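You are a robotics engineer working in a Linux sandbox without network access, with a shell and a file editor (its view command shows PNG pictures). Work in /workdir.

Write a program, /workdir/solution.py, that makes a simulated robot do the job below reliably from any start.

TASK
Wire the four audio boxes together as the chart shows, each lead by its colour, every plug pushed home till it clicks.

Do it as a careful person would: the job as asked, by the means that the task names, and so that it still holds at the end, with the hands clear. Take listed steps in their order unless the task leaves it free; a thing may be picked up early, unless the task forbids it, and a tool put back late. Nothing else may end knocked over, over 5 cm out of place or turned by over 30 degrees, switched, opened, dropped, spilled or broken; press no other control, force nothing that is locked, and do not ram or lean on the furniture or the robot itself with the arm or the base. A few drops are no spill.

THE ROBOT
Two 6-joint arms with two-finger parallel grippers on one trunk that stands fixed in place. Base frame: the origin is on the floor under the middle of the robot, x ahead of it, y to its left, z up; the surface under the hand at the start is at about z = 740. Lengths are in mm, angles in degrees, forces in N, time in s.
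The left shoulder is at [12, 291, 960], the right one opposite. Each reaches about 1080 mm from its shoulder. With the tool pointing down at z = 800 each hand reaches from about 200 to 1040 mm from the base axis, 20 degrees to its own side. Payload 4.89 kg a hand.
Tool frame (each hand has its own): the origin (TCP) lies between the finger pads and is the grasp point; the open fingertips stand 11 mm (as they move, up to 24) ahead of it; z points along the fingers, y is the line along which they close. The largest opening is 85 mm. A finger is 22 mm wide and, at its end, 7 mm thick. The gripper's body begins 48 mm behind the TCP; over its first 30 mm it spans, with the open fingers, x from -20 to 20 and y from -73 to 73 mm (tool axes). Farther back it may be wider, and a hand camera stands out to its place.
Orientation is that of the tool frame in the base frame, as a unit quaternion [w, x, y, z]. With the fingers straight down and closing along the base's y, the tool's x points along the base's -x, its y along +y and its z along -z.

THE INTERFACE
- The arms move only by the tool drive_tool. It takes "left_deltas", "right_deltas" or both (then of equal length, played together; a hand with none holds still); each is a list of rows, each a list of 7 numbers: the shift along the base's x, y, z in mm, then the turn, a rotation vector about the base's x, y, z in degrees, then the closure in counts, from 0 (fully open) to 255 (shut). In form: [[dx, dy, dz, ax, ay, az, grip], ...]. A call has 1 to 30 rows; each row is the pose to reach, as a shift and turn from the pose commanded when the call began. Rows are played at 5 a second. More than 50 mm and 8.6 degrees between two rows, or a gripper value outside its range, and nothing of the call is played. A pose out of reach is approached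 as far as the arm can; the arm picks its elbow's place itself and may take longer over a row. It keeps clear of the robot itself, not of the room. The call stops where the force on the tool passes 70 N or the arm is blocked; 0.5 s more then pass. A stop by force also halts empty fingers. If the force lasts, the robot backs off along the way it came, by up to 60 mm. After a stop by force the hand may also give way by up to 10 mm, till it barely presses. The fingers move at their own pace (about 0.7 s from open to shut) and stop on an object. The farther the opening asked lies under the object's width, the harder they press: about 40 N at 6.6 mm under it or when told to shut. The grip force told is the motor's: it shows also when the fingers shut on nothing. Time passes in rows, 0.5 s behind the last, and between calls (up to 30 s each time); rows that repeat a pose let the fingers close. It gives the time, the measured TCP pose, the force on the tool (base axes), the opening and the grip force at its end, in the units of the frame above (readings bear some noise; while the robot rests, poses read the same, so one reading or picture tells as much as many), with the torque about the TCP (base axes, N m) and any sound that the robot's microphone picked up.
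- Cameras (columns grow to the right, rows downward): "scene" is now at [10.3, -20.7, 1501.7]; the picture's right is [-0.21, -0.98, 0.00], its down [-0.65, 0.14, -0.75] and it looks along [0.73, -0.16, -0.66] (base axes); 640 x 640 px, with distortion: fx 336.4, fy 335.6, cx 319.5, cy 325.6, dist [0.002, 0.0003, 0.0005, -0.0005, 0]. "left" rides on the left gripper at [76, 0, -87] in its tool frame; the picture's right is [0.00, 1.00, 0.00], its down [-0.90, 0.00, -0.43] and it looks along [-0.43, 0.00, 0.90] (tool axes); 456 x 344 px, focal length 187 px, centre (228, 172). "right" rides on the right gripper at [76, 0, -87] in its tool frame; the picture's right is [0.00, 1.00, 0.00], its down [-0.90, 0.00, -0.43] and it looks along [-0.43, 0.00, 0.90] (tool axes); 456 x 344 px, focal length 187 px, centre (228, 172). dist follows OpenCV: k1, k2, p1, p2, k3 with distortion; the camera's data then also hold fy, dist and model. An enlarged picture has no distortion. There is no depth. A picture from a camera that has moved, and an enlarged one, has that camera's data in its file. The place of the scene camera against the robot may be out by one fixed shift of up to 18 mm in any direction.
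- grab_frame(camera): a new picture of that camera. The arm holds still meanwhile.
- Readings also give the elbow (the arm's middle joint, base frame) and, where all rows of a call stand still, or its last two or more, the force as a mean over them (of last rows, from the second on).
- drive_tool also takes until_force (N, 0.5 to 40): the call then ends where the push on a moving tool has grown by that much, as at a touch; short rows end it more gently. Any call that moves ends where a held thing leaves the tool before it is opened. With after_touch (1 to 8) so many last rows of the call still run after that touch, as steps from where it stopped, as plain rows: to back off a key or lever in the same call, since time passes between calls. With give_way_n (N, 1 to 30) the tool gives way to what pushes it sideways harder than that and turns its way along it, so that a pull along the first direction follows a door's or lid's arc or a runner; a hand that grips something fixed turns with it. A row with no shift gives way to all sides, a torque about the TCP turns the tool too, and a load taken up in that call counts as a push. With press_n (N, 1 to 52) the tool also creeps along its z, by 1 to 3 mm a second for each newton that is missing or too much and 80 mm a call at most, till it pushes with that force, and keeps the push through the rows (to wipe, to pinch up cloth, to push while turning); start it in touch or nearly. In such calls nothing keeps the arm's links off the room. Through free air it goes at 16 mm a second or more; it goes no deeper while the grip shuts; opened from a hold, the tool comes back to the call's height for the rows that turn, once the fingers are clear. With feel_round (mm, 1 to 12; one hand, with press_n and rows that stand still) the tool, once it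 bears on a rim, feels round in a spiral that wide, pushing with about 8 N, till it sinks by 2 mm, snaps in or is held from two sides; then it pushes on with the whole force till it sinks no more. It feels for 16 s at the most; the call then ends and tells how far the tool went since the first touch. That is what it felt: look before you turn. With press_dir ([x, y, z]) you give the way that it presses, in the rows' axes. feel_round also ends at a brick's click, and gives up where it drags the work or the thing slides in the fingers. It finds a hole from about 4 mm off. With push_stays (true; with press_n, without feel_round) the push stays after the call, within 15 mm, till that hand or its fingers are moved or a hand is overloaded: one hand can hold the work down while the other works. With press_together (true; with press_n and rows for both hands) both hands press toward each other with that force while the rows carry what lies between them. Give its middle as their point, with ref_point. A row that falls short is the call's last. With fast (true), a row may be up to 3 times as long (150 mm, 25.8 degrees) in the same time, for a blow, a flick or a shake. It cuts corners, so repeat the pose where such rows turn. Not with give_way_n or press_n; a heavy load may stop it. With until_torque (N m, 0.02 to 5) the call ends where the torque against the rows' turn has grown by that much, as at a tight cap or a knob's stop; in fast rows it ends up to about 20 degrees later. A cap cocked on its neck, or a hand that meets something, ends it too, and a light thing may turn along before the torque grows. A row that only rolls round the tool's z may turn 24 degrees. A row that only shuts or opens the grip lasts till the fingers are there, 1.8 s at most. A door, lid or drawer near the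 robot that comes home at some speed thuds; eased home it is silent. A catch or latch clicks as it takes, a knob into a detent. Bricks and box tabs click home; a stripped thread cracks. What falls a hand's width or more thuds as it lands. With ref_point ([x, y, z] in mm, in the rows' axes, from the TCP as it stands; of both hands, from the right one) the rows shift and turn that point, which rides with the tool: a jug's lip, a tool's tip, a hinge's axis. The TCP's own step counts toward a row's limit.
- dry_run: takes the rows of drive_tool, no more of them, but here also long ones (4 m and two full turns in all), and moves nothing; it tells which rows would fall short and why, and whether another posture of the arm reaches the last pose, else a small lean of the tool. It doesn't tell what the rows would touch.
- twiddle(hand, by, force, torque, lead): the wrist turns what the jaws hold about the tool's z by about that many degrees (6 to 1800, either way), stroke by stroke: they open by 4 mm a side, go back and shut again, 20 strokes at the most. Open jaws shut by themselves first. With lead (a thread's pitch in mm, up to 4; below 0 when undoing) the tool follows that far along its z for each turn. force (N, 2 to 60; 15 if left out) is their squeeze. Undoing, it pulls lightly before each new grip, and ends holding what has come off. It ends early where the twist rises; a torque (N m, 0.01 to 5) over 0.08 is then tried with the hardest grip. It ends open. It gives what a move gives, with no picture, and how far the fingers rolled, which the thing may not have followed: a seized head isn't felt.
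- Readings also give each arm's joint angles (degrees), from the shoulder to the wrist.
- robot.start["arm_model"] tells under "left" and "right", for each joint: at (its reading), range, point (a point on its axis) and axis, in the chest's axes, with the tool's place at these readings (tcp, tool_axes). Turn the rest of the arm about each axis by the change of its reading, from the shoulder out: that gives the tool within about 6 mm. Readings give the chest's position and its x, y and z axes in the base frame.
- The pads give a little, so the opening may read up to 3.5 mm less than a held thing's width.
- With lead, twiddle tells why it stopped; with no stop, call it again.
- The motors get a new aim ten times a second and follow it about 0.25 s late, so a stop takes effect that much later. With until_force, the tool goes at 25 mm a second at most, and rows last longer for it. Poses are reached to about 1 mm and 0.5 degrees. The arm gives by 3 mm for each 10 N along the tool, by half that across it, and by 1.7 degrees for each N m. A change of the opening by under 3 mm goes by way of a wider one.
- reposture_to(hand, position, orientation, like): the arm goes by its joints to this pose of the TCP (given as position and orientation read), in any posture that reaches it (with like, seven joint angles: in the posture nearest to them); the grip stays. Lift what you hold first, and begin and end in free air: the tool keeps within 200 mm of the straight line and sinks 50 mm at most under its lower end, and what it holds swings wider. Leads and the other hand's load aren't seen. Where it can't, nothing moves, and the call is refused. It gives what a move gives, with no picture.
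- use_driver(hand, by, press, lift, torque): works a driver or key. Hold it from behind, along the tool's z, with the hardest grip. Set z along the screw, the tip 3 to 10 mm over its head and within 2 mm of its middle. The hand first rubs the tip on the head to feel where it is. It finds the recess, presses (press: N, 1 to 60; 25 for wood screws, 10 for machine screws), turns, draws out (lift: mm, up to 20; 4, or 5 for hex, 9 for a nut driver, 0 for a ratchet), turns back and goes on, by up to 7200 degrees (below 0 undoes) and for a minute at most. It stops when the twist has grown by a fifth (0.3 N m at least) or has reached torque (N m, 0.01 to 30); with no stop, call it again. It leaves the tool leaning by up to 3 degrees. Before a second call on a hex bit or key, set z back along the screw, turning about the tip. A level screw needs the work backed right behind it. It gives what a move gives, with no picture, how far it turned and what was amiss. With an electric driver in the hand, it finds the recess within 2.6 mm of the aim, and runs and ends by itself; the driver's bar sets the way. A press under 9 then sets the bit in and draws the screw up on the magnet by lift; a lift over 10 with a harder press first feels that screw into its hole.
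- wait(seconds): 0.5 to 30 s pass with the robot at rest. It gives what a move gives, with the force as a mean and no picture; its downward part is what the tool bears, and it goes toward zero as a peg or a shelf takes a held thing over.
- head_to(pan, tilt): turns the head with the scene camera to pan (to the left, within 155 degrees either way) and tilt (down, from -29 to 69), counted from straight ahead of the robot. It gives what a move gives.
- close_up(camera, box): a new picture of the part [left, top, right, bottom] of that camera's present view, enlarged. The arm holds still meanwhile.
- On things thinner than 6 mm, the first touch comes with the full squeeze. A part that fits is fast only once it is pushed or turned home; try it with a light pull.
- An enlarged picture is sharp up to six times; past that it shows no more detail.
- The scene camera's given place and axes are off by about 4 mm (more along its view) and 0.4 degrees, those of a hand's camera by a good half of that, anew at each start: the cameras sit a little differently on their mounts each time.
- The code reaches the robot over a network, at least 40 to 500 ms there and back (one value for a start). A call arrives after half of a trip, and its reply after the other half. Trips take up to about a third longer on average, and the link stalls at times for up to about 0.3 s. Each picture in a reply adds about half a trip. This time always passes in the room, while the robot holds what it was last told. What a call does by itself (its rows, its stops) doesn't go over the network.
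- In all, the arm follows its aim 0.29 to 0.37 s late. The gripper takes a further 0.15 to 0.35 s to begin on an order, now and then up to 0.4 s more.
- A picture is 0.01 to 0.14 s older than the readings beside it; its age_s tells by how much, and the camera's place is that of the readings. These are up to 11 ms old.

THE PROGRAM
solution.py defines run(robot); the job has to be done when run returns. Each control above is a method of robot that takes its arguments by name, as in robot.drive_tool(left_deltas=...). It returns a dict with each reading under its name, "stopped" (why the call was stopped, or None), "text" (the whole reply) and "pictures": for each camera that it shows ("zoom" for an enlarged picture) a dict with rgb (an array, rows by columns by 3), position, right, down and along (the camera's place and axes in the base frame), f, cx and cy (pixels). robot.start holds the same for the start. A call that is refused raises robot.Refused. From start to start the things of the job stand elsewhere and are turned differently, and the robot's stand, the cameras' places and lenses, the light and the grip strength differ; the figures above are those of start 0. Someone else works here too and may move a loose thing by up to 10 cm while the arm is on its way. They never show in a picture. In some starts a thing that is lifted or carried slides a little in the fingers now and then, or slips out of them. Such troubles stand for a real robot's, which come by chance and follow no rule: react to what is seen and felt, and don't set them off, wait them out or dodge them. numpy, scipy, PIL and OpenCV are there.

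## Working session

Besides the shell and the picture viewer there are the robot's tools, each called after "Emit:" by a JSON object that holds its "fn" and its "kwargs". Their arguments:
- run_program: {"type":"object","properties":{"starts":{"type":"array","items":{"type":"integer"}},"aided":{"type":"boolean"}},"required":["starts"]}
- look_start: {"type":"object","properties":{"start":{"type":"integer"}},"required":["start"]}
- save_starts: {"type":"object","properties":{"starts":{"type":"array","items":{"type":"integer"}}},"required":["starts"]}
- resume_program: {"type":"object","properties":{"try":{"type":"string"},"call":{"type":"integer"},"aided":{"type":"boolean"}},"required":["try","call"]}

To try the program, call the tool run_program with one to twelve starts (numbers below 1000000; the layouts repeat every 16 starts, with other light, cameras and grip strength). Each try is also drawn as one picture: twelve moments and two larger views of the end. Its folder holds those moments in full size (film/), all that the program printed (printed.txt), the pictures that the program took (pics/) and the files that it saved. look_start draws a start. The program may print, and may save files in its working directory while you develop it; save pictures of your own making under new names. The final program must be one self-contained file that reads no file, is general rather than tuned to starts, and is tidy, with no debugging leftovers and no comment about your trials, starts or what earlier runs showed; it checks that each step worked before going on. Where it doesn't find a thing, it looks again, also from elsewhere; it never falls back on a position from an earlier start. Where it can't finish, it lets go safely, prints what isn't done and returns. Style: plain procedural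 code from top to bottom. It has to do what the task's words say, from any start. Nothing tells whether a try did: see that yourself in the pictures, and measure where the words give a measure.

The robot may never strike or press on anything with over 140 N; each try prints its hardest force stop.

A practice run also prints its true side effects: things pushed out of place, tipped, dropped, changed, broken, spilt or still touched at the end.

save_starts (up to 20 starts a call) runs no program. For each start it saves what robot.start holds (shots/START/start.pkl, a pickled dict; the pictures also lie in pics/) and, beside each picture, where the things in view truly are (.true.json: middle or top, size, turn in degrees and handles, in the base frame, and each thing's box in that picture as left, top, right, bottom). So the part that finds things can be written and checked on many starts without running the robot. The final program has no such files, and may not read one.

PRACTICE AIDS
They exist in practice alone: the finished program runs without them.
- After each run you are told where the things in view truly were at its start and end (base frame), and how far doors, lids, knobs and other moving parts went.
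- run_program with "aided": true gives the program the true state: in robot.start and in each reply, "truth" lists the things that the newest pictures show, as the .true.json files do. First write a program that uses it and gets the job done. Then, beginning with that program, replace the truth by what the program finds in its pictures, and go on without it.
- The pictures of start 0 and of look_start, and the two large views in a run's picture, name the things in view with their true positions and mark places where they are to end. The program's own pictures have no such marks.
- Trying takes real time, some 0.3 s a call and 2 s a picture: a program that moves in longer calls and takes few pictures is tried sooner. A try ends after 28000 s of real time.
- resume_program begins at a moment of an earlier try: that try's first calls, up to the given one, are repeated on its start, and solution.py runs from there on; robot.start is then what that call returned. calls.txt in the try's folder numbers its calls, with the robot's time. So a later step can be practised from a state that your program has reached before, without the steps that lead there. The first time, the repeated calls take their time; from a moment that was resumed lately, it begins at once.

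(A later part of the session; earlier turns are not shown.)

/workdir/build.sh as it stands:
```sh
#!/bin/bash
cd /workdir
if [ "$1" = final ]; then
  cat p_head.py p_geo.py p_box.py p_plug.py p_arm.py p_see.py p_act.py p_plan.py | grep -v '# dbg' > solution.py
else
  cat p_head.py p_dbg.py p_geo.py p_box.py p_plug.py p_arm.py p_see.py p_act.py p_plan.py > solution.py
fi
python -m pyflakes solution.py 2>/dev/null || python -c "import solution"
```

```bash
cd /workdir && cat p_arm.py p_plug.py
```

```text
# ---------------------------------------------------------------- arms

def pose_in(reply, hand):
    w, x, y, z = reply[hand + "_orientation"]
    return np.array(reply[hand + "_position"], float), Rotation.from_quat([x, y, z, w]).as_matrix()


def pose_of(job, hand):
    return pose_in(job["now"], hand)


def poses_along(start, waypoints, step):
    """Poses a row apart on straight lines through the waypoints (place, axes and maybe a step of its own)."""
    poses = [start]
    for place, axes, *own_step in waypoints:
        last_place, last_axes = poses[-1]
        swing = Rotation.from_matrix(axes @ last_axes.T).as_rotvec()
        count = int(max(np.linalg.norm(place - last_place) / min(own_step + [step]),
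                        np.degrees(np.linalg.norm(swing)) / 8)) + 1
        for share in np.arange(1, count + 1) / count:
            poses.append((last_place + share * (place - last_place),
                          Rotation.from_rotvec(share * swing).as_matrix() @ last_axes))
    return poses[1:]


def as_rows(start, poses, grip):
    return [(place - start[0]).tolist() + Rotation.from_matrix(axes @ start[1].T).as_rotvec(degrees=True).tolist()
            + [grip] for place, axes in poses]


def drive(job, hand, waypoints, step=48.0, opening=None, rest=1, **options):
    """Moves a hand through the waypoints. Tells whether it went all the way."""
    if opening is not None:
        job["grip"][hand] = round(255 * (1 - opening / 85))
    start = pose_of(job, hand)
    poses = poses_along(start, waypoints, step)
    poses += poses[-1:] * rest
    for first in range(0, len(poses), 30):
        rows = as_rows(start, poses[first:first + 30], job["grip"][hand])
        job["now"] = job["robot"].drive_tool(**{hand + "_deltas": rows}, **options)
        job["clicked"] |= "snap" in job["now"]["text"] or "click" in str(job["now"].get("heard"))
        if job["now"]["stopped"]:
            say(job, "   stop:", job["now"]["stopped"][11:90], options)  # dbg
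            return False
        start = poses[:first + 30][-1]
        if np.linalg.norm(pose_of(job, hand)[0] - start[0]) > 12 and "press_n" not in options: say(job, "   off", (pose_of(job, hand)[0] - start[0]).round(), job["now"]["text"][:300].split("clock")[0])  # dbg
    return True


def nudge(job, hand, shift, **options):
    place, axes = pose_of(job, hand)
    return drive(job, hand, [(place + shift, axes)], **options)


def ease_to(job, hand, *places):
    """Shifts a hand from place to place among the leads. Tells whether it got there without a snag."""
    return drive(job, hand, [(place, pose_of(job, hand)[1]) for place in places], step=8, rest=0, until_force=SNAG)


def set_fingers(job, hand, opening):
    """Opens or shuts the fingers where the hand is, and gives the width that they come to."""
    nudge(job, hand, np.zeros(3), opening=opening, rest=2 if opening else 3)
    return job["now"][hand + "_grip_width"]


def usable_hands(job):
    return [hand for hand in PARKED if hand in job["mounts"]]


def shoulder_of(job, hand):
    return np.add(job["robot"].start["chest position"], job["robot"].start["arm_model"][hand]["point"][0])


def stretch(job, hand, place, axes):
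    """How far the arm's first wrist joint is from its shoulder at this pose; about 815 is a straight arm."""
    side = 1 if hand == "right" else -1
    wrist = place - 242 * axes[:, 2] - shoulder_of(job, hand)
    across = heading(yaw_of(wrist) + 90 - side * np.degrees(np.arcsin(min(134 / np.hypot(*wrist[:2]), 1))))
    return float(np.linalg.norm(wrist - 100 * unit(np.cross(axes[:, 2], across)) - 134 * side * across))


def nearest_hand(job, place):
    return min(usable_hands(job), key=lambda hand: stretch(job, hand, place, tool_axes(row_yaw(job), 22)))


def within_reach(job, hand, place, axes):
    """The pose, drawn toward the hand's shoulder as far as needed to leave the arm a little bent."""
    toward = heading(yaw_of(shoulder_of(job, hand) - place))
    for _ in range(30):
        if stretch(job, hand, place, axes) > 790:
            place = place + 10 * toward
    return place, axes


def overhead(job, hand, place):
    """A pose high over the leads near a place, well clear of the boxes and the chart."""
    place = place - heading(row_yaw(job)) * max(110 - distance_out(job, place), 0)
    return within_reach(job, hand, np.r_[place[:2], job["table"] + 230], tool_axes(row_yaw(job), 20))


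def park(job):
    """Takes the empty hands up and out of the head camera's way."""
    for hand, parked in 3 * list(PARKED.items()):
        place = pose_of(job, hand)[0]
        if np.linalg.norm(place - parked) > 20 and hand not in job["caught"]:
            low = job["boxes"] and place[2] < job["table"] + 180
            drive(job, hand, ([overhead(job, hand, place)] if low else []) + [(parked, tool_axes(0, 0))], rest=0)


def slacken(job, hand, least):
    """Goes a little the way that a cord pulls the hand, where it pulls with more than the least force."""
    job["now"] = job["robot"].wait(seconds=0.5)
    pull = np.multiply(job["now"][hand + "_force"], [1, 1, 0])
    say(job, "   pull", job["now"][hand + "_force"]) if np.linalg.norm(pull) > least else 0  # dbg
    if np.linalg.norm(pull) > least:
        way = unit(pull + 0.5 * heading(row_yaw(job)) * (distance_out(job, pose_of(job, hand)[0]) > 50))
        nudge(job, hand, 14 * way, step=5, rest=0, until_force=6)


def shake_off(job, hand, aside):
    """Backs a hand out of a cord that is wedged in its fingers, opening them wide where there is room."""
    for _ in range(2):
        place, axes = pose_of(job, hand)
        if room_for_hand(job, place, axes, 85) > 0:
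            set_fingers(job, hand, 85)
        ease_to(job, hand, place + 25 * heading(yaw_of(axes[:, 1]) + 90 + aside))


def let_go(job, hand, opening=23):
    """Opens the fingers a little and lifts them out of the leads. A cord that comes up with them is given slack
    or shaken off; a hand that stays caught is left where it is."""
    set_fingers(job, hand, opening)
    slacken(job, hand, 2.0)
    low, axes = pose_of(job, hand)
    waypoints = [(low - 15 * axes[:, 2], axes)]
    for aside in (None, 0, None, 70, None, -70, None, 180, None, 0, None):
        place = waypoints[0][0] if waypoints else pose_of(job, hand)[0]
        waypoints.append(within_reach(job, hand, np.r_[place[:2], job["table"] + 200], axes))
        if drive(job, hand, waypoints, step=10, rest=2, until_force=2.5) \
                and np.linalg.norm(job["now"][hand + "_force"]) < 4:
            return
        job["robot"].close_up(camera=hand, box=[57, 86, 399, 344])  # dbg
        waypoints = []
        if aside is None:
            slacken(job, hand, 0.0)
        nudge(job, hand, -UP * np.clip(pose_of(job, hand)[0][2] - low[2] - 5, 0, 15), step=8)
        if aside is not None:
            shake_off(job, hand, aside)
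    job["caught"].add(hand)


def in_reach(job, hand, poses):
    rows = as_rows(pose_of(job, hand), poses, job["grip"][hand])
    try:
        text = job["robot"].dry_run(**{hand + "_deltas": rows})["text"]
        "fall short" in text and say(job, "   refused", text[:170])  # dbg
        return "fall short" not in text
    except job["robot"].Refused:
        return False


def room_for_hand(job, place, axes, opening, own=None):
    """The least distance from the gripper and its camera to the boxes and to the seated plugs with their tails."""
    half = opening / 2
    profile = np.array([[-69, 20, 65], [-48, 20, half + 42], [-27, 16, half + 31], [-15, 16, half + 24],
                        [-6, 13, half + 19], [4, 11, half + 14], [12, 11, half + 7.5], [FINGERTIP, 11, half + 7.5]])
    points = [[a * x, b * y, z] for z, x, y in profile for a in (-1, 1) for b in (-1, 0, 1)]
    points += [HAND_CAMERA + [x, y, 12] for x in (-20, 20) for y in (-22, 22)]
    points = place + np.array(points) @ axes.T
    room = 99.0
    for name, pose in job["boxes"].items():
        local = (points - [pose[0], pose[1], job["table"]]) @ turn(UP, pose[2]) - [BOX_DEPTH / 2, 0, 0]
        size = [BOX_DEPTH / 2, (len(BOXES[name]) - 1) * SOCKET_STEP / 2 + BOX_MARGIN, BOX_HEIGHT]
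        room = min(room, (np.abs(local) - size).max(1).min())
    out = np.arange(0, 56, 3.0)
    for socket in job["seated"] - {own}:
        middle, way = socket_pose(job, socket)
        x, y, z = ((middle - np.outer(out, way) - place) @ axes).T
        gaps = np.max([np.abs(x) - np.interp(z, profile[:, 0], profile[:, 1]), z - FINGERTIP,
                       np.abs(y) - np.interp(z, profile[:, 0], profile[:, 2])], axis=0)
        room = min(room, (gaps - np.interp(out, (28, 32, 38), (7, 4, 2.5))).min())
    return float(room)


# ---------------------------------------------------------------- plugs and cords

def ramp(value, low, high):
    return np.clip((value - low) / (high - low), 0.0, 1.0)


def paint_layers(view):
    """Soft masks of the picture, judged against the wood nearby: white, red, yellow, black, and any grey."""
    if "layers" not in view:
        logs = np.log(cv2.GaussianBlur(view["rgb"], (0, 0), 0.6) + 4)
        warm, gold = logs[..., 0] - logs[..., 1] - view["cast"][0], logs[..., 1] - logs[..., 2] - view["cast"][1]
        bright = logs[..., 1] > max(np.log(50), np.percentile(logs[..., 1], 85) - 0.6)
        wooden = (bright & (warm + gold > 0.14) & (warm < 0.4) & (gold < 0.6)).astype(np.float32)
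        weight = cv2.blur(wooden, (71, 71)) + 0.02

        def nearby(image):
            usual = np.median(image[wooden > 0] if wooden.any() else image)
            return (cv2.blur(np.float32(image * wooden), (71, 71)) + 0.02 * usual) / weight

        level = logs[..., 1] - nearby(logs[..., 1])
        tint = (warm + gold) / np.clip(nearby(warm + gold), 0.18, 0.4)
        grey = ramp(tint, 0.6, 0.35) * ramp(warm + gold, -0.4, -0.25)
        view["layers"] = np.dstack([
            grey * ramp(level, -0.45, -0.2),
            ramp(warm - 0.5 * np.maximum(gold - 0.2, 0), 0.4, 0.7) * ramp(level + warm, -1.0, -0.7),
            ramp(gold - nearby(gold), 0.25, 0.5) * ramp(warm, 0.5, 0.35) * ramp(level, -0.9, -0.6),
            ramp(level + np.maximum(warm, 0), -0.6, -1.0),
            grey]).astype(np.float32)
    return view["layers"]


def paints_at(view, points):
    return sample(view, points, paint_layers(view))


def merged(views, corner, yaw, size):
    """Joins pictures from one eye into a picture of the table as from above, the later ones over the earlier.
    It begins at a corner, has the heading yaw upward and spans size (mm)."""
    eye, scale = views[0]["p"], 1.5
    axes = np.column_stack([heading(yaw - 90), -heading(yaw), -UP])
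    offset = (corner - eye) @ axes
    right, down = np.meshgrid(*[(np.arange(int(side * scale)) + 0.5) / scale for side in size])
    points = corner + right[..., None] * axes[:, 0] + down[..., None] * axes[:, 1]
    layers = np.zeros(right.shape + (5,), np.float32)
    for view in views:
        seen = in_view(view, points, 2)
        layers[seen] = paints_at(view, points[seen])
    return {"rgb": layers, "layers": layers, "p": eye, "R": axes, "f": scale * offset[2], "fy": scale * offset[2],
            "cx": -scale * offset[0], "cy": -scale * offset[1], "dist": None}


def without(view, plug, cord):
    """The view with one plug and its cord wiped out, so that only other things are left."""
    own, radius = COLOURS.index(plug["colour"]), PLUGS[plug["colour"]]["radius"]
    layers = paint_layers(view).copy()
    side = unit(np.cross(UP, plug["axis"]))
    angles = np.radians(np.arange(0, 360, 15))[:, None]
    ring = np.cos(angles) * side + np.sin(angles) * np.cross(plug["axis"], side)
    tip = BODY_FRONT + PLUGS[plug["colour"]]["pin"]
    for ends, width, wiped in (((BODY_RIM - 3.5, BODY_FRONT + 1), radius + 1.3, [own, 3]),
                               ((PLUG_TAIL - 2, BODY_RIM), 5.2, [own, 3]), ((BODY_FRONT, tip + 2), 4.6, [0, 3])):
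        points = np.vstack([plug["at"] + end * plug["axis"] + width * ring for end in ends])
        mask = np.zeros(layers.shape[:2], np.uint8)
        cv2.fillConvexPoly(mask, cv2.convexHull(project(view, points).astype(np.int32)), 1)
        layers[..., wiped] *= 1 - mask[..., None]
    thickness = int(7.5 * view["f"] / ((cord[0] - view["p"]) @ view["R"][:, 2]))
    mask = cv2.polylines(np.zeros_like(mask), [project(view, cord).astype(np.int32)], False, 1, thickness)
    layers[..., [own, 3]] *= 1 - mask[..., None]
    return dict(view, layers=layers)


def showing(paints, layer):
    """The share of a patch that shows a layer, counting in part what a cord of another colour hides."""
    hidden = paints[..., [other for other in range(3) if other != layer]].sum(-1)
    return np.minimum(paints[..., layer] + 0.75 * hidden, np.minimum(1.8 * paints[..., layer], 1.0))


def plug_scores(view, colour, middles, yaws):
    """How well a level plug fits the pictures for each middle and heading (about 2 at best)."""
    radius, own = PLUGS[colour]["radius"], COLOURS.index(colour)
    sight = unit(view["p"] - middles.mean(0))
    axes = np.array([heading(yaw) for yaw in yaws])
    sides = np.cross(axes, sight)
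    sides /= np.linalg.norm(sides, axis=1)[:, None]
    fronts = np.cross(sides, axes)

    def mean(along, across, lift):
        spots = np.array([(a, b) for a in along for b in across])
        offsets = spots[:, 0, None] * axes[:, None] + spots[:, 1, None] * sides[:, None] + lift * fronts[:, None]
        return paints_at(view, middles[:, None, None] + offsets).mean(2)

    body = showing(mean((-11, -6, 0, 6, 11), (2 - radius, 0, radius - 2), 2.0), own)
    flanks = mean((-9, 0, 9), (-radius - 3, radius + 3), 0.0)[..., own]
    relief = mean((-18, -20, -21.5), (-1, 1), 2.0)[..., 3]
    cord = mean((-27, -30), (0,), 0.0)[..., own]
    pin = mean((21, 23), (-1, 1), 1.0)
    shoulders = mean((21, 24), (-radius, radius), 0.0)[..., own]
    metal = pin[..., 4] - (0 if colour == "white" else pin[..., own])
    return body * (1.0 + 0.7 * relief + 0.15 * cord + 0.2 * metal) - 0.4 * flanks - 0.3 * shoulders


def best_plug(view, colour, near, reach, yaws):
    """The plug that fits best within reach of a place: its colour, middle, axis and score."""
    for step, span in ((2.0, reach), (0.7, 2.1)):
        dx, dy = np.meshgrid(*[np.arange(-span, span + 0.01, step)] * 2)
        middles = near + np.column_stack([dx.ravel(), dy.ravel(), np.zeros(dx.size)])
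        scores = plug_scores(view, colour, middles, yaws)
        i, j = np.unravel_index(scores.argmax(), scores.shape)
        near, yaws, yaw = middles[i], yaws[j] + np.arange(-8, 8.1, 2), yaws[j]
    return {"colour": colour, "at": near, "axis": heading(yaw), "score": float(scores.max())}


def find_plugs(view, grid, allowed, table):
    """The plugs that lie on a millimetre grid of table points."""
    disc = cv2.getStructuringElement(cv2.MORPH_ELLIPSE, (11, 11)).astype(np.float32)
    paints = paints_at(view, grid * [1, 1, 0] + (table + 6.5) * UP)
    on_wood = cv2.blur(paints.max(2), (51, 51)) < 0.72
    plugs = []
    for own, colour in enumerate(COLOURS):
        points = grid * [1, 1, 0] + (table + PLUGS[colour]["radius"]) * UP
        solid = cv2.filter2D(np.ascontiguousarray(paints[..., own]), -1, disc / disc.sum())
        sparse = cv2.blur(solid, (51, 51)) < 0.45
        solid = np.where(allowed & sparse & on_wood & (solid > 0.7), cv2.GaussianBlur(solid, (0, 0), 4), 0)
        for _ in range(20):
            spot = np.unravel_index(solid.argmax(), solid.shape)
            if solid[spot] == 0:
                break
            plug = best_plug(view, colour, points[spot], 10, np.arange(0, 360, 10.0))
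            cv2.circle(solid, spot[::-1], 9, 0, -1)
            if plug["score"] > 1.25:
                plugs.append(plug)
                offsets = points - plug["at"]
                solid[(np.abs(offsets @ plug["axis"]) < 18) & (np.abs(offsets @ np.cross(UP, plug["axis"])) < 9)] = 0
    return plugs


def tail_on_table(view, plug, table):
    """Where a plug's cord begins and its heading (radians), as it shows against the table."""
    line = plug["at"] + np.outer([PLUG_TAIL, PLUG_TAIL - 10], plug["axis"]) - view["p"]
    line = view["p"] + line * ((table + 4 - view["p"][2]) / line[:, 2:])
    return line[0], np.radians(yaw_of(line[1] - line[0]))


def cord_ends(view, start, table):
    """Follows the cord from a plug. Gives the places at which it may end, with their headings and costs."""
    own, length, step = COLOURS.index(start["colour"]), PLUGS[start["colour"]]["cord"], 4.0
    place, angle = tail_on_table(view, start, table)
    places, angles, costs, ends = place[None], np.array([angle]), np.zeros(1), []
    bends = np.radians([-27, -17, -9, -4, 0, 4, 9, 17, 27])
    for count in range(1, int((length + 50) / step)):
        angles = (angles[:, None] + bends).ravel()
        moves = step * np.column_stack([np.cos(angles), np.sin(angles), np.zeros(len(angles))])
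        places = np.repeat(places, len(bends), 0) + moves
        paints = paints_at(view, places[:, None] - moves[:, None] * np.array([0, 0.5])[:, None]).mean(1)
        missing = np.clip(1 - 1.4 * paints[:, own] - 0.6 * np.delete(paints[:, :3], own, 1).max(1), 0, 1)
        costs = (costs[:, None] + 2.0 * bends ** 2).ravel() + missing
        order = np.argsort(costs)
        cells = np.round(np.column_stack([places[order, :2] / 2, np.degrees(angles[order]) % 360 / 12]))
        keep = order[np.sort(np.unique(cells @ [1e6, 1e2, 1], return_index=True)[1])[:500]]
        places, angles, costs = places[keep], angles[keep], costs[keep]
        ends.append((places, angles, costs + max(abs(count * step - length) - 25, 0) / 4))
    return [np.concatenate(column) for column in zip(*ends)]


def end_cost(view, ends, plug, table):
    """How badly a plug fits as the far end of a followed cord (30 at most)."""
    places, angles, costs = ends
    tail, way = tail_on_table(view, plug, table)
    return min((costs + np.linalg.norm(places - tail, axis=1) / 4 + 3 * (1 + np.cos(angles - way))).min(), 30)


def plugs_at_ends(view, ends, colour, table):
    """The plugs that fit best at the likeliest ends of a followed cord, however little of them shows."""
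    places, angles, costs = ends
    middles = places - PLUG_TAIL * np.column_stack([np.cos(angles), np.sin(angles), np.zeros(len(angles))])
    middles[:, 2] = table + PLUGS[colour]["radius"]
    yaws, totals = np.round(np.degrees(angles) / 15) % 24 * 15, np.full(len(costs), np.inf)
    likely = costs < costs.min() + 10
    for yaw in np.unique(yaws[likely]):
        chosen = likely & (yaws == yaw)
        totals[chosen] = costs[chosen] - 8 * plug_scores(view, colour, middles[chosen], [yaw])[:, 0]
    plugs = []
    while len(plugs) < 3 and totals.min() < np.inf:
        best = totals.argmin()
        plugs.append(best_plug(view, colour, middles[best], 4, yaws[best] + np.arange(-10, 11, 5)))
        totals[np.linalg.norm(middles - middles[best], axis=1) < 15] = np.inf
    return plugs


def outline_circles(colour):
    """A plug's outline as seen from behind, as circles round its axis. For each: its place along the axis,
    its radius, the outline's normal there (degrees from the axis in the picture) and the layer inside."""
    radius, own = PLUGS[colour]["radius"], COLOURS.index(colour)
    front = [(BODY_FRONT - 0.5, radius - 0.1, angle, own) for angle in (3, 9, 16, 24, 33, 43, 54)]
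    flank = [(along, radius, 88, own) for along in np.linspace(BODY_RIM, BODY_FRONT - 2, 7)]
    rear = [(BODY_RIM, radius, angle, own) for angle in (97, 104, 111, 118)]
    relief = [(RELIEF[0], RELIEF[1], angle, 3) for angle in (6, 20, 40, 65)]
    cone = [(RELIEF[0] + t * (RELIEF[2] - RELIEF[0]), RELIEF[1] + t * (RELIEF[3] - RELIEF[1]), 98, 3)
            for t in (0.4, 0.65, 0.9)]
    half = np.array(front + flank + rear + relief + cone)
    return np.vstack([half, half * [1, 1, -1, 1]])


def outline_pixels(view, plug, circles, normals):
    """The outermost pixel of each circle along its normal."""
    side = unit(np.cross(UP, plug["axis"]))
    angles = np.radians(np.arange(0, 360, 3))[:, None]
    out = np.cos(angles) * side + np.sin(angles) * np.cross(plug["axis"], side)
    pixels = project(view, plug["at"] + circles[:, 0, None, None] * plug["axis"] + circles[:, 1, None, None] * out)
    return pixels[np.arange(len(circles)), (pixels * normals[:, None]).sum(2).argmax(1)]


def outline_edges(view, plug, circles, reach):
    """The picture's edges within reach (mm) of a plug's outline: pixels, outward normals, which were found."""
    ahead = np.diff(project(view, [plug["at"], plug["at"] + plug["axis"]]), axis=0)[0]
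    angles = np.radians(yaw_of(ahead) + circles[:, 2])
    normals = np.column_stack([np.cos(angles), np.sin(angles)])
    pixels = outline_pixels(view, plug, circles, normals)
    scale = view["f"] / ((plug["at"] - view["p"]) @ view["R"][:, 2])
    depths = np.arange(-reach - 1.2, reach + 1.21, 0.05)
    lines = (pixels[:, None] + normals[:, None] * (depths * scale)[:, None] - 0.5).astype(np.float32)
    shades = cv2.remap(cv2.GaussianBlur(view["rgb"], (0, 0), 0.7), lines, None, cv2.INTER_CUBIC)
    paint = cv2.remap(paint_layers(view), lines, None, cv2.INTER_LINEAR)
    paint = ndimage.uniform_filter1d(paint[np.arange(len(circles)), :, circles[:, 3].astype(int)], 15, axis=1)
    slope = np.linalg.norm(shades[:, 28:-20] - shades[:, 20:-28], axis=2)
    slope = ndimage.gaussian_filter1d(slope, 1.5, axis=1)
    strength = slope * (0.15 + paint[:, 8:-40]) * (1.3 - paint[:, 40:-8])
    strength[slope < ndimage.maximum_filter1d(slope, 7, axis=1)] = 0
    strength[:, [0, -1]] = 0
    found = pixels + normals * (depths[24:-24][strength.argmax(1)] * scale)[:, None]
    return found, normals, (strength.max(1) > 5) / scale


def fit_plug(view, guess, trust, held=False):
    """Fits a plug's outline to a picture. trust: the guess's spread ahead, sideways, up (mm) and in
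    heading and tilt (degrees). Gives the plug, with the share of its outline that agrees as "fit"."""
    side = unit(np.cross(UP, guess["axis"]))
    frame = np.array([guess["axis"], side, np.cross(guess["axis"], side)])
    circles = outline_circles(guess["colour"])
    if held:
        circles = circles[(np.abs(circles[:, 2]) < 80) | (circles[:, 3] == 3)]

    def posed(x):
        return dict(guess, at=guess["at"] + x[:3] @ frame, axis=unit(np.r_[1, np.tan(np.radians(x[3:]))] @ frame))

    x = np.zeros(5)
    for reach in (3.0, 1.8, 1.0, 0.6):
        found, normals, to_mm = outline_edges(view, posed(x), circles, reach)

        def misfit(y):
            return ((outline_pixels(view, posed(y), circles, normals) - found) * normals).sum(1) * to_mm

        def weighed(y):
            errors = misfit(y) / (0.3 * reach)
            return np.r_[np.sign(errors) * np.sqrt(np.log1p(errors ** 2)), y / trust]

        x = least_squares(weighed, x, max_nfev=25).x
    return dict(posed(x), fit=float(((to_mm > 0) & (np.abs(misfit(x)) < 0.3)).mean()))
```

```bash
cd /workdir && sed -n 50,165p p_act.py; cat p_geo.py p_box.py p_dbg.py
```

```text
    refusals = {hand: 0 for hand in PARKED}
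    for plan in carry_plans(job, plug, socket):
        hand = plan["hand"]
        if refusals[hand] < 6:
            if in_reach(job, hand, [overhead(job, hand, plug["at"])] + plan["poses"]):
                return plan
            refusals[hand] += 1
    return None


def clutter(job, view, plug, along, across):
    """The area (mm2) that cords or other plugs take, or that is not seen, in a strip on each side of a plug's axis."""
    ahead, aside = np.meshgrid(np.arange(along[0], along[1], 1.0), np.arange(across[0], across[1], 0.5))
    way = heading(yaw_of(plug["axis"]))
    points = [plug["at"][0], plug["at"][1], job["table"] + 5] + ahead[..., None] * way
    points = points + np.multiply.outer([-1, 1], aside[..., None] * np.cross(UP, way))
    taken = ramp(paints_at(view, points)[..., :4].max(-1), 0.35, 0.75)
    return float(0.5 * np.where(in_view(view, points), taken, 0.15).sum())


def best_grip(job, others, plug, pitch):
    """Where along a plug, how wide and how high to grip it so as to catch nothing else, with the cost of that.
    others is a picture without the plug."""
    radius, grips = PLUGS[plug["colour"]]["radius"], []
    lying_on = clutter(job, others, plug, (-13, 14), (0, radius - 1))
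    for along, spare in itertools.product((0, -3, 2, -5), (5, 3.2)):
        caught = clutter(job, others, plug, (along - 14, along + 12), (radius - 1, radius + spare + 1))
        trodden = clutter(job, others, plug, (along - 14, along + 2), (radius + spare + 1, radius + spare + 8))
        room = room_for_hand(job, *grip_pose(job, plug, pitch, along), 2 * (radius + spare))
        cost = 4 * lying_on + caught + 0.25 * trodden + 15 * max(-room, 0) + 0.4 * abs(along) + (5 - spare) * 0.8
        grips.append({"cost": cost, "along": along, "opening": 2 * (radius + spare), "raised": 1.5 * (trodden > 8)})
    return min(grips, key=lambda grip: grip["cost"])


def sliding_grip(job, others, plug, cord, pitch):
    """A grip for a crowded plug: the fingers go down astride its cord or pin at a clear spot, the entry, and
    slide from there to its body, pushing other cords ahead of them."""
    opening, tip = 2 * PLUGS[plug["colour"]]["radius"] + 6.4, BODY_FRONT + PLUGS[plug["colour"]]["pin"]
    entries = [(np.r_[cord[k, :2], plug["at"][2]], 10.0 if k > 2 else 12.0) for k in (1, 3, 5, 7)]
    entries += [(plug["at"] + ahead * plug["axis"], 11.0 if ahead < tip + 12 else 4.0) for ahead in (35, 42, 50, 57)]
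    grips = []
    for place, width in entries:
        entry, ahead = dict(plug, at=place), (place - plug["at"]) @ plug["axis"]
        along = -6 if ahead > 0 else -1
        stretch_before = (BODY_FRONT - 1, ahead - 9) if ahead > 0 else (ahead + 9, BODY_RIM + 1)
        room = min(room_for_hand(job, *grip_pose(job, spot, pitch, by), opening) for spot, by in ((entry, 0), (plug, along)))
        cost = 12 + 0.2 * abs(ahead) + 15 * max(-room, 0) + 0.25 * clutter(job, others, plug, stretch_before, (0, 4))
        cost += sum(clutter(job, others, entry, (-13, 12), (0, width / 2 + extra)) for extra in (3, 8)) / 2
        grips.append({"cost": cost, "along": along, "opening": opening, "raised": 0.0, "entry": entry, "width": width})
        grips[-1].update(ahead=ahead, room=room)  # dbg
    return min(grips, key=lambda grip: grip["cost"])


def inspect_plug(job, hand, plug, pitch):
    """Brings the hand's camera over a plug and measures it. Gives the plug and the picture, or None."""
    waypoints = [overhead(job, hand, plug["at"])]
    for _ in range(3):
        drive(job, hand, waypoints + [hover_pose(plug, max(pitch, 22))], opening=24, rest=2)
        waypoints = []
        view, yaw = look(job, hand, plug["at"], 2.2), yaw_of(plug["axis"])
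        near = np.r_[plug["at"][:2], job["table"] + PLUGS[plug["colour"]]["radius"]]
        found = best_plug(view, plug["colour"], near, 8, yaw + np.arange(-30, 31, 7.5))
        if found["score"] < 1.4:
            other = best_plug(view, plug["colour"], near, 24, yaw + np.arange(0, 360, 10))
            found = other if other["score"] > found["score"] + 0.25 and is_loose(job, view, other) else found
        fitted = fit_plug(view, found, np.array([3, 3, 1.5, 8, 4]))
        found = fitted if fitted["fit"] > 0.45 else dict(found, fit=0.0)
        say(job, "  look", (found["at"] - plug["at"]).round(1), "z", round(found["at"][2] - job["table"], 1), "dyaw", round(wrap(yaw_of(found["axis"]) - yaw)), "tilt", round(57 * found["axis"][2]), "sc", round(found["score"], 2), "fit", round(found["fit"], 2))  # dbg
        if found["score"] < (0.9 if found["fit"] else 1.15):
            return None
        if found["at"][2] < near[2] + 1.5:
            sight = found["at"] - view["p"]
            found["at"] = view["p"] + sight * (near[2] - view["p"][2]) / sight[2]
            found["axis"] = heading(yaw_of(found["axis"]))
        if np.linalg.norm(found["at"] - plug["at"]) < 12 and abs(wrap(yaw_of(found["axis"]) - yaw)) < 18:
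            return found, view
        plug = found
    return None


def lower_hand(job, hand, place, axes, opening):
    """Takes the open fingers down along their own line, the last part slowly. Gives how far short they stay."""
    back = -axes[:, 2]
    drive(job, hand, [(place + 85 * back, axes), (place + 35 * back, axes), (place + 16 * back, axes, 12)],
          opening=opening)
    if not drive(job, hand, [(place + 6 * back, axes), (place, axes, 2.1)], step=4, until_force=5):
        say(job, "   touch", (pose_of(job, hand)[0] - place).round(1))  # dbg
    return (pose_of(job, hand)[0] - place) @ back


def straddle(job, hand, plug, pitch, grip):
    """Brings the open fingers to the two sides of a plug's body. Tells whether they got there."""
    place, axes = grip_pose(job, plug, pitch, grip["along"], grip["raised"])
    if "entry" not in grip:
        return lower_hand(job, hand, place, axes, grip["opening"]) < 2.5
    if lower_hand(job, hand, *grip_pose(job, grip["entry"], pitch), grip["width"]) > 2.5:
        return False
    job["robot"].close_up(camera=hand, box=[114, 130, 342, 302])  # dbg
    set_fingers(job, hand, grip["opening"])
    drive(job, hand, [(place, axes)], step=3, until_force=5)
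    job["robot"].close_up(camera=hand, box=[114, 130, 342, 302])  # dbg
    say(job, "   slid", ((pose_of(job, hand)[0] - place) @ turn(UP, yaw_of(plug["axis"]))).round(1), job["now"][hand + "_force"])  # dbg
    return np.linalg.norm(pose_of(job, hand)[0] - place) < 6


def holds_plug(job, hand, colour):
    return -2.6 < job["now"][hand + "_grip_width"] - 2 * PLUGS[colour]["radius"] < 0.4


def measure_held(job, hand, held):
    """Measures how the plug lies in the fingers now. Gives None where it isn't seen there."""
    place, axes = pose_of(job, hand)
    guess = dict(held, at=place + axes @ held["at"], axis=axes @ held["axis"])
    view, fits = look(job, hand, guess["at"], 4), []
    for ahead, up, tilt in itertools.product((0, -6, 6), (0, -4, 4), (0, -16, 16)):
        other = dict(guess, at=guess["at"] + ahead * guess["axis"] + up * UP,
# ---------------------------------------------------------------- geometry and pictures

def unit(v):
    return np.asarray(v, float) / np.linalg.norm(v)


def heading(yaw):
    """The level unit vector at this angle (degrees) from the base's x."""
    return np.array([np.cos(np.radians(yaw)), np.sin(np.radians(yaw)), 0.0])


def yaw_of(v):
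    return float(np.degrees(np.arctan2(v[1], v[0])))


def wrap(angle):
    return (angle + 180.0) % 360.0 - 180.0


def turn(axis, degrees):
    return Rotation.from_rotvec(unit(axis) * np.radians(degrees)).as_matrix()


def tool_axes(yaw, pitch, roll=0.0):
    """Tool axes with the fingers down, leaning ahead along yaw by pitch, rolled about that heading."""
    return turn(UP, yaw) @ turn([1, 0, 0], roll) @ turn([0, 1, 0], -pitch) @ np.diag([-1.0, 1.0, -1.0])


def as_view(picture):
    """A picture with its camera: place p and axes R (columns: right, down, along)."""
    axes = np.column_stack([picture["right"], picture["down"], picture["along"]])
    return {"rgb": np.asarray(picture["rgb"], np.float32), "p": np.array(picture["position"], float),
            "R": Rotation.from_matrix(axes).as_matrix(), "f": picture["f"], "fy": picture.get("fy", picture["f"]),
            "cx": picture["cx"], "cy": picture["cy"], "dist": picture.get("dist")}


def project(view, points):
    q = (np.asarray(points, float) - view["p"]) @ view["R"]
    depth = np.maximum(q[..., 2], 1.0)
    x, y = q[..., 0] / depth, q[..., 1] / depth
    if view["dist"] is not None:
        k1, k2, p1, p2, k3 = view["dist"]
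        r2 = np.minimum(x * x + y * y, 4.0)
        gain = 1 + r2 * (k1 + r2 * (k2 + r2 * k3))
        x, y = x * gain + 2 * p1 * x * y + p2 * (r2 + 2 * x * x), y * gain + p1 * (r2 + 2 * y * y) + 2 * p2 * x * y
    return np.stack([view["cx"] + view["f"] * x, view["cy"] + view["fy"] * y], -1)


def in_view(view, points, margin=0.0):
    uv = project(view, points)
    rows, columns = view["rgb"].shape[:2]
    return (uv[..., 0] > margin) & (uv[..., 0] < columns - margin) & (uv[..., 1] > margin) & (uv[..., 1] < rows - margin)


def sample(view, points, image=None):
    """The picture's values (or those of an image made from it) where these points show."""
    uv = (project(view, points) - 0.5).astype(np.float32)
    image = view["rgb"] if image is None else image
    count = uv[..., 0].size
    flat = np.zeros((-(-count // 1000) * 1000, 2), np.float32)
    flat[:count] = uv.reshape(-1, 2)
    values = cv2.remap(image, flat.reshape(-1, 1000, 2), None, cv2.INTER_LINEAR, borderMode=cv2.BORDER_CONSTANT)
    return values.reshape(len(flat), -1)[:count].reshape(uv.shape[:-1] + image.shape[2:])


# ---------------------------------------------------------------- boxes and sockets

def socket_places(name, pose, height):
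    """The middles of a box's sockets, left to right. A pose is x, y and the heading into the box."""
    count = len(BOXES[name])
    steps = (np.arange(count) - (count - 1) / 2) * SOCKET_STEP
    return np.array([pose[0], pose[1], height]) + steps[:, None] * heading(pose[2] - 90)


def paint_of(rgb):
    """Tells white, red and yellow paint apart."""
    green, blue = rgb[..., 1] / (rgb[..., 0] + 1), rgb[..., 2] / (rgb[..., 0] + 1)
    return np.where(green < 0.52, "red", np.where(blue < 0.58 * green, "yellow", "white"))


def ring_scores(view, points, yaw):
    """For each colour, how well a socket's ring shows round each of these points (0 to 1)."""
    bright = np.log(view["rgb"][..., 0] + 8)
    side = heading(yaw - 90)
    scores = {colour: 0.0 for colour in PLUGS}
    paints = paint_of(view["rgb"])
    masks = np.dstack([cv2.dilate((paints == colour).astype(np.uint8), np.ones((2, 2))) for colour in PLUGS])
    masks = masks.astype(np.float32)
    for angle in np.radians(np.arange(0, 360, 30)):
        out = np.cos(angle) * side + np.sin(angle) * UP
        inner, band, outer = (sample(view, points + r * out, bright) for r in (6.0, RING_RADIUS, 12.5))
        contrast = np.clip(band - np.maximum(inner, outer), 0.0, 0.45) / (0.45 * 12)
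        painted = sample(view, points + RING_RADIUS * out, masks)
        for k, colour in enumerate(PLUGS):
            scores[colour] = scores[colour] + contrast * painted[..., k]
    return scores


def search_box(view, name, guess, height, reach, swing, taken=()):
    """The pose near a guess at which the box's rings show best, and their mean score.
    taken: the places of other boxes' sockets."""
    count = len(BOXES[name])
    span = int(reach + count * SOCKET_STEP / 2)
    depth = int(reach + count * SOCKET_STEP / 2 * np.sin(np.radians(swing))) + 1
    across, ahead = np.meshgrid(np.arange(-span, span + 1.0), np.arange(-depth, depth + 1.0))
    grid = np.array([guess[0], guess[1], height]) + across[..., None] * heading(guess[2] - 90) \
        + ahead[..., None] * heading(guess[2])
    scores = ring_scores(view, grid, guess[2])
    for place in taken:
        for colour in scores:
            scores[colour][np.linalg.norm(grid - place, axis=2) < 20] = 0
    near = (np.abs(across) <= reach) & (np.abs(ahead) <= reach)
    best = (-1.0, guess)
    for angle in sorted(np.arange(-swing, swing + 0.1, 1.0), key=abs):
        total = 0.0
        for k, colour in enumerate(BOXES[name]):
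            step = (k - (count - 1) / 2) * SOCKET_STEP
            shift = np.float32([[1, 0, -step * np.cos(np.radians(angle))], [0, 1, -step * np.sin(np.radians(angle))]])
            total = total + cv2.warpAffine(np.float32(scores[colour]), shift, across.shape[::-1])
        total = cv2.GaussianBlur(total, (0, 0), 0.7) * near / count
        spot = np.unravel_index(total.argmax(), total.shape)
        if total[spot] > best[0]:
            best = (float(total[spot]), np.array([grid[spot][0], grid[spot][1], guess[2] + angle]))
    return best[1], best[0]


def ring_rays(view, name, pose, height):
    """Rays (camera axes) through the middle line of the painted rings, and the socket that each belongs to."""
    angles = np.radians(np.arange(0, 360, 10))
    out = np.cos(angles)[:, None] * heading(pose[2] - 90) + np.sin(angles)[:, None] * UP
    radii = np.arange(5.2, 13.35, 0.1)
    rays, owners = [], []
    for k, middle in enumerate(socket_places(name, pose, height)):
        points = middle + out[:, None] * radii[:, None]
        colours = sample(view, points)
        for direction, line, seen in zip(out, colours, in_view(view, points, 2).all(1)):
            level = line[:, 0]
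            peak = int(ndimage.uniform_filter1d(level, 21).argmax())
            if not seen or not 18 <= peak <= len(radii) - 19 or paint_of(line[peak]) != BOXES[name][k]:
                continue
            top, low_in, low_out = level[peak - 5:peak + 6].mean(), level[:peak].min(), level[peak:].min()
            if top + 8 < 1.4 * (max(low_in, low_out) + 8):
                continue
            edges = []
            for way, low in ((-1, low_in), (1, low_out)):
                run = level[peak::way] - (top + low) / 2
                i = int(np.argmax(run < 0))
                if i > 0:
                    edges.append(radii[peak] + way * 0.1 * (i - 1 + run[i - 1] / (run[i - 1] - run[i])))
            if len(edges) == 2 and 1.7 < edges[1] - edges[0] < 3.7:
                rays.append((middle + direction * np.mean(edges) - view["p"]) @ view["R"])
                owners.append(k)
    return np.reshape(rays, (-1, 3)), np.array(owners, int)


def ring_misfit(place, axes, rays, owners, name, pose, height):
    """How far (mm, on the box's front) each ray passes from its ring's middle line."""
    middles = socket_places(name, pose, height)[owners]
    normal, directions = heading(pose[2]), rays @ axes.T
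    hits = place + directions * (((middles - place) @ normal) / (directions @ normal))[:, None]
    return np.linalg.norm(hits - middles, axis=1) - RING_RADIUS


def fit_box(view, name, pose, height):
    """Refines a box's pose in one picture. Also gives, for each socket, the share of its ring that agrees."""
    start, agreed = np.array(pose, float), np.zeros(len(BOXES[name]))
    for _ in range(3):
        rays, owners = ring_rays(view, name, pose, height)
        if len(rays) < 12:
            return start, agreed * 0

        def misfit(x):
            return np.r_[ring_misfit(view["p"], view["R"], rays, owners, name, x, height), [0.05, 0.05, 0.4] * (x - start)]

        fit = least_squares(misfit, pose, loss="soft_l1", f_scale=0.15)
        pose = fit.x
        agreed = np.bincount(owners[np.abs(fit.fun[:len(rays)]) < 0.5], minlength=len(agreed)) / 36
    return pose, agreed


def white_cast(view, name, pose, height):
    """The camera's colour cast (log ratios red/green and green/blue), read off a box's white rings."""
    rays, owners = ring_rays(view, name, pose, height)
    white = np.array(BOXES[name])[owners] == "white"
    logs = np.log(sample(view, view["p"] + rays[white] @ view["R"].T) + 4)
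    return np.median(logs[:, :2] - logs[:, 1:], axis=0) - 0.055


def fit_mount(sightings, boxes, height, shift, slack):
    """Fits a camera's error on its mount to the rings that it saw, with the boxes' poses and the sockets'
    height. shift (mm) tells how far the camera may be off, slack how far the height and the boxes may be."""
    names = sorted({name for _, name, _, _ in sightings})
    start = np.concatenate([np.zeros(6), [height]] + [boxes[name] for name in names])
    spread = np.r_[[0.4] * 3, [shift] * 3, slack[0], [slack[1]] * (len(start) - 7)]

    def misfit(x):
        poses, errors = dict(zip(names, x[7:].reshape(-1, 3))), []
        for view, name, rays, owners in sightings:
            camera = corrected(view, x[:6])
            errors.append(ring_misfit(camera["p"], camera["R"], rays, owners, name, poses[name], x[6]))
        return np.concatenate(errors)

    def weighed(x):
        errors = misfit(x)
        return np.r_[errors / (1 + (errors / 0.3) ** 2) ** 0.25, 0.4 * (x - start) / spread]

    x = least_squares(weighed, start, x_scale=np.minimum(spread, 1.0)).x
    return x[:6], x[6], dict(zip(names, x[7:].reshape(-1, 3))), float(np.median(np.abs(misfit(x))))


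def corrected(view, mount):
    """The view with the camera's error on its mount (turn in degrees, shift in mm, camera axes) taken out."""
    return dict(view, R=view["R"] @ Rotation.from_rotvec(mount[:3], degrees=True).as_matrix(),
                p=view["p"] + view["R"] @ mount[3:])


RESUME = None
def say(job, *words, quiet=False):
    with np.printoptions(suppress=True, linewidth=200):
        line = "%4.0f " % job["now"]["clock"] + " ".join(str(w) for w in words)
    line = line.replace("array", "").replace("np.float64", "").replace("np.int64", "")
    with open("log.txt", "a") as f:
        f.write(line + "\n")
def finish_log():
    pass


SHOTS = [0]
def note(job, view, camera):
    import pickle
    SHOTS[0] += 1
    keep = {k: job[k] for k in ("table", "mounts", "casts", "boxes", "seated", "bystanders", "troubles", "row", "pulls") if k in job}
    keep["now"] = {k: v for k, v in job["now"].items() if k not in ("pictures", "arm_model")}
    with open("states.pkl", "ab") as f:
        pickle.dump((SHOTS[0], camera, {k: v for k, v in view.items() if k != "rgb"}, keep), f)


def resumed(robot):
    import base64, pickle
    _, job, start, code = min(pickle.loads(base64.b64decode(RESUME)), key=lambda c: abs(c[0] - robot.start["clock"]))
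    for key, value in start.items():
        if key not in robot.start: robot.start[key] = value
    job["robot"] = robot
    job["now"] = robot.wait(seconds=0.5)
    for lens in job["lenses"].values(): lens["rgb"] = np.zeros(lens["rgb"])
    job["lenses"]["scene"] = as_view(robot.grab_frame(camera="scene")["pictures"]["scene"])
    job["grip"] = {h: 255 if job["now"][h + "_finger_force"] > 5 else round(255 * (1 - min(job["now"][h + "_grip_width"] + 0.3, 85) / 85)) for h in PARKED}
    exec(code, globals(), {"job": job})
    print("".join(l[:130].rstrip() + "\n" for l in open("log.txt") if not any(w in l for w in ("push", "    tone", "    head", "    conv", "    batt", "  box", "  in ", "order", "ends"))))
```

```bash
cd /workdir && ls runs | tail -50 | tr '\n' ' '; echo; grep -l doubtful runs/*/log.txt | tr '\n' ' '; echo; grep -h doubtful runs/020*/log.txt | head -20; ./build.sh; head -c 0 solution.py; grep -n "^RESUME" solution.py
```

```text
011_start49 011_start50 011_start51 011_start52 011_start55 011_start56 011_start57 011_start58 011_start59 011_start60 011_start61 011_start62 012_start57 013_start57 014_start51 015_start51 016_start51 017_start51 018_start65 018_start66 018_start67 018_start69 018_start70 018_start71 018_start72 018_start73 018_start74 018_start75 018_start78 018_start79 019_start74 020_start80 020_start81 020_start82 020_start83 020_start85 020_start86 020_start87 020_start88 020_start90 020_start91 020_start94 020_start95 021_start88 022_start94 023_start82 024_start88 025_start80 026_start81 027_start80 
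runs/014_start51/log.txt runs/017_start51/log.txt runs/020_start80/log.txt runs/020_start87/log.txt runs/023_start82/log.txt runs/024_start88/log.txt runs/025_start80/log.txt runs/026_start81/log.txt runs/027_start80/log.txt 
 859   doubtful {('headphone amp', 0)}
 901   doubtful {('headphone amp', 0)}
 942   doubtful {('headphone amp', 0)}
1025   doubtful {('headphone amp', 0)}
1110   doubtful {('headphone amp', 0)}
1196   doubtful {('headphone amp', 0)}
1282   doubtful {('headphone amp', 0)}
1370   doubtful {('headphone amp', 0)}
1457   doubtful {('headphone amp', 0)}
1545   doubtful {('headphone amp', 0)}
1636   doubtful {('headphone amp', 0)}
1723   doubtful {('headphone amp', 0)}
1812   doubtful {('headphone amp', 0)}
1903   doubtful {('headphone amp', 0)}
 843   doubtful {('headphone amp', 2)}
 884   doubtful {('headphone amp', 2)}
 949   doubtful {('headphone amp', 2)}
 993   doubtful {('headphone amp', 2)}
41:RESUME = None
```

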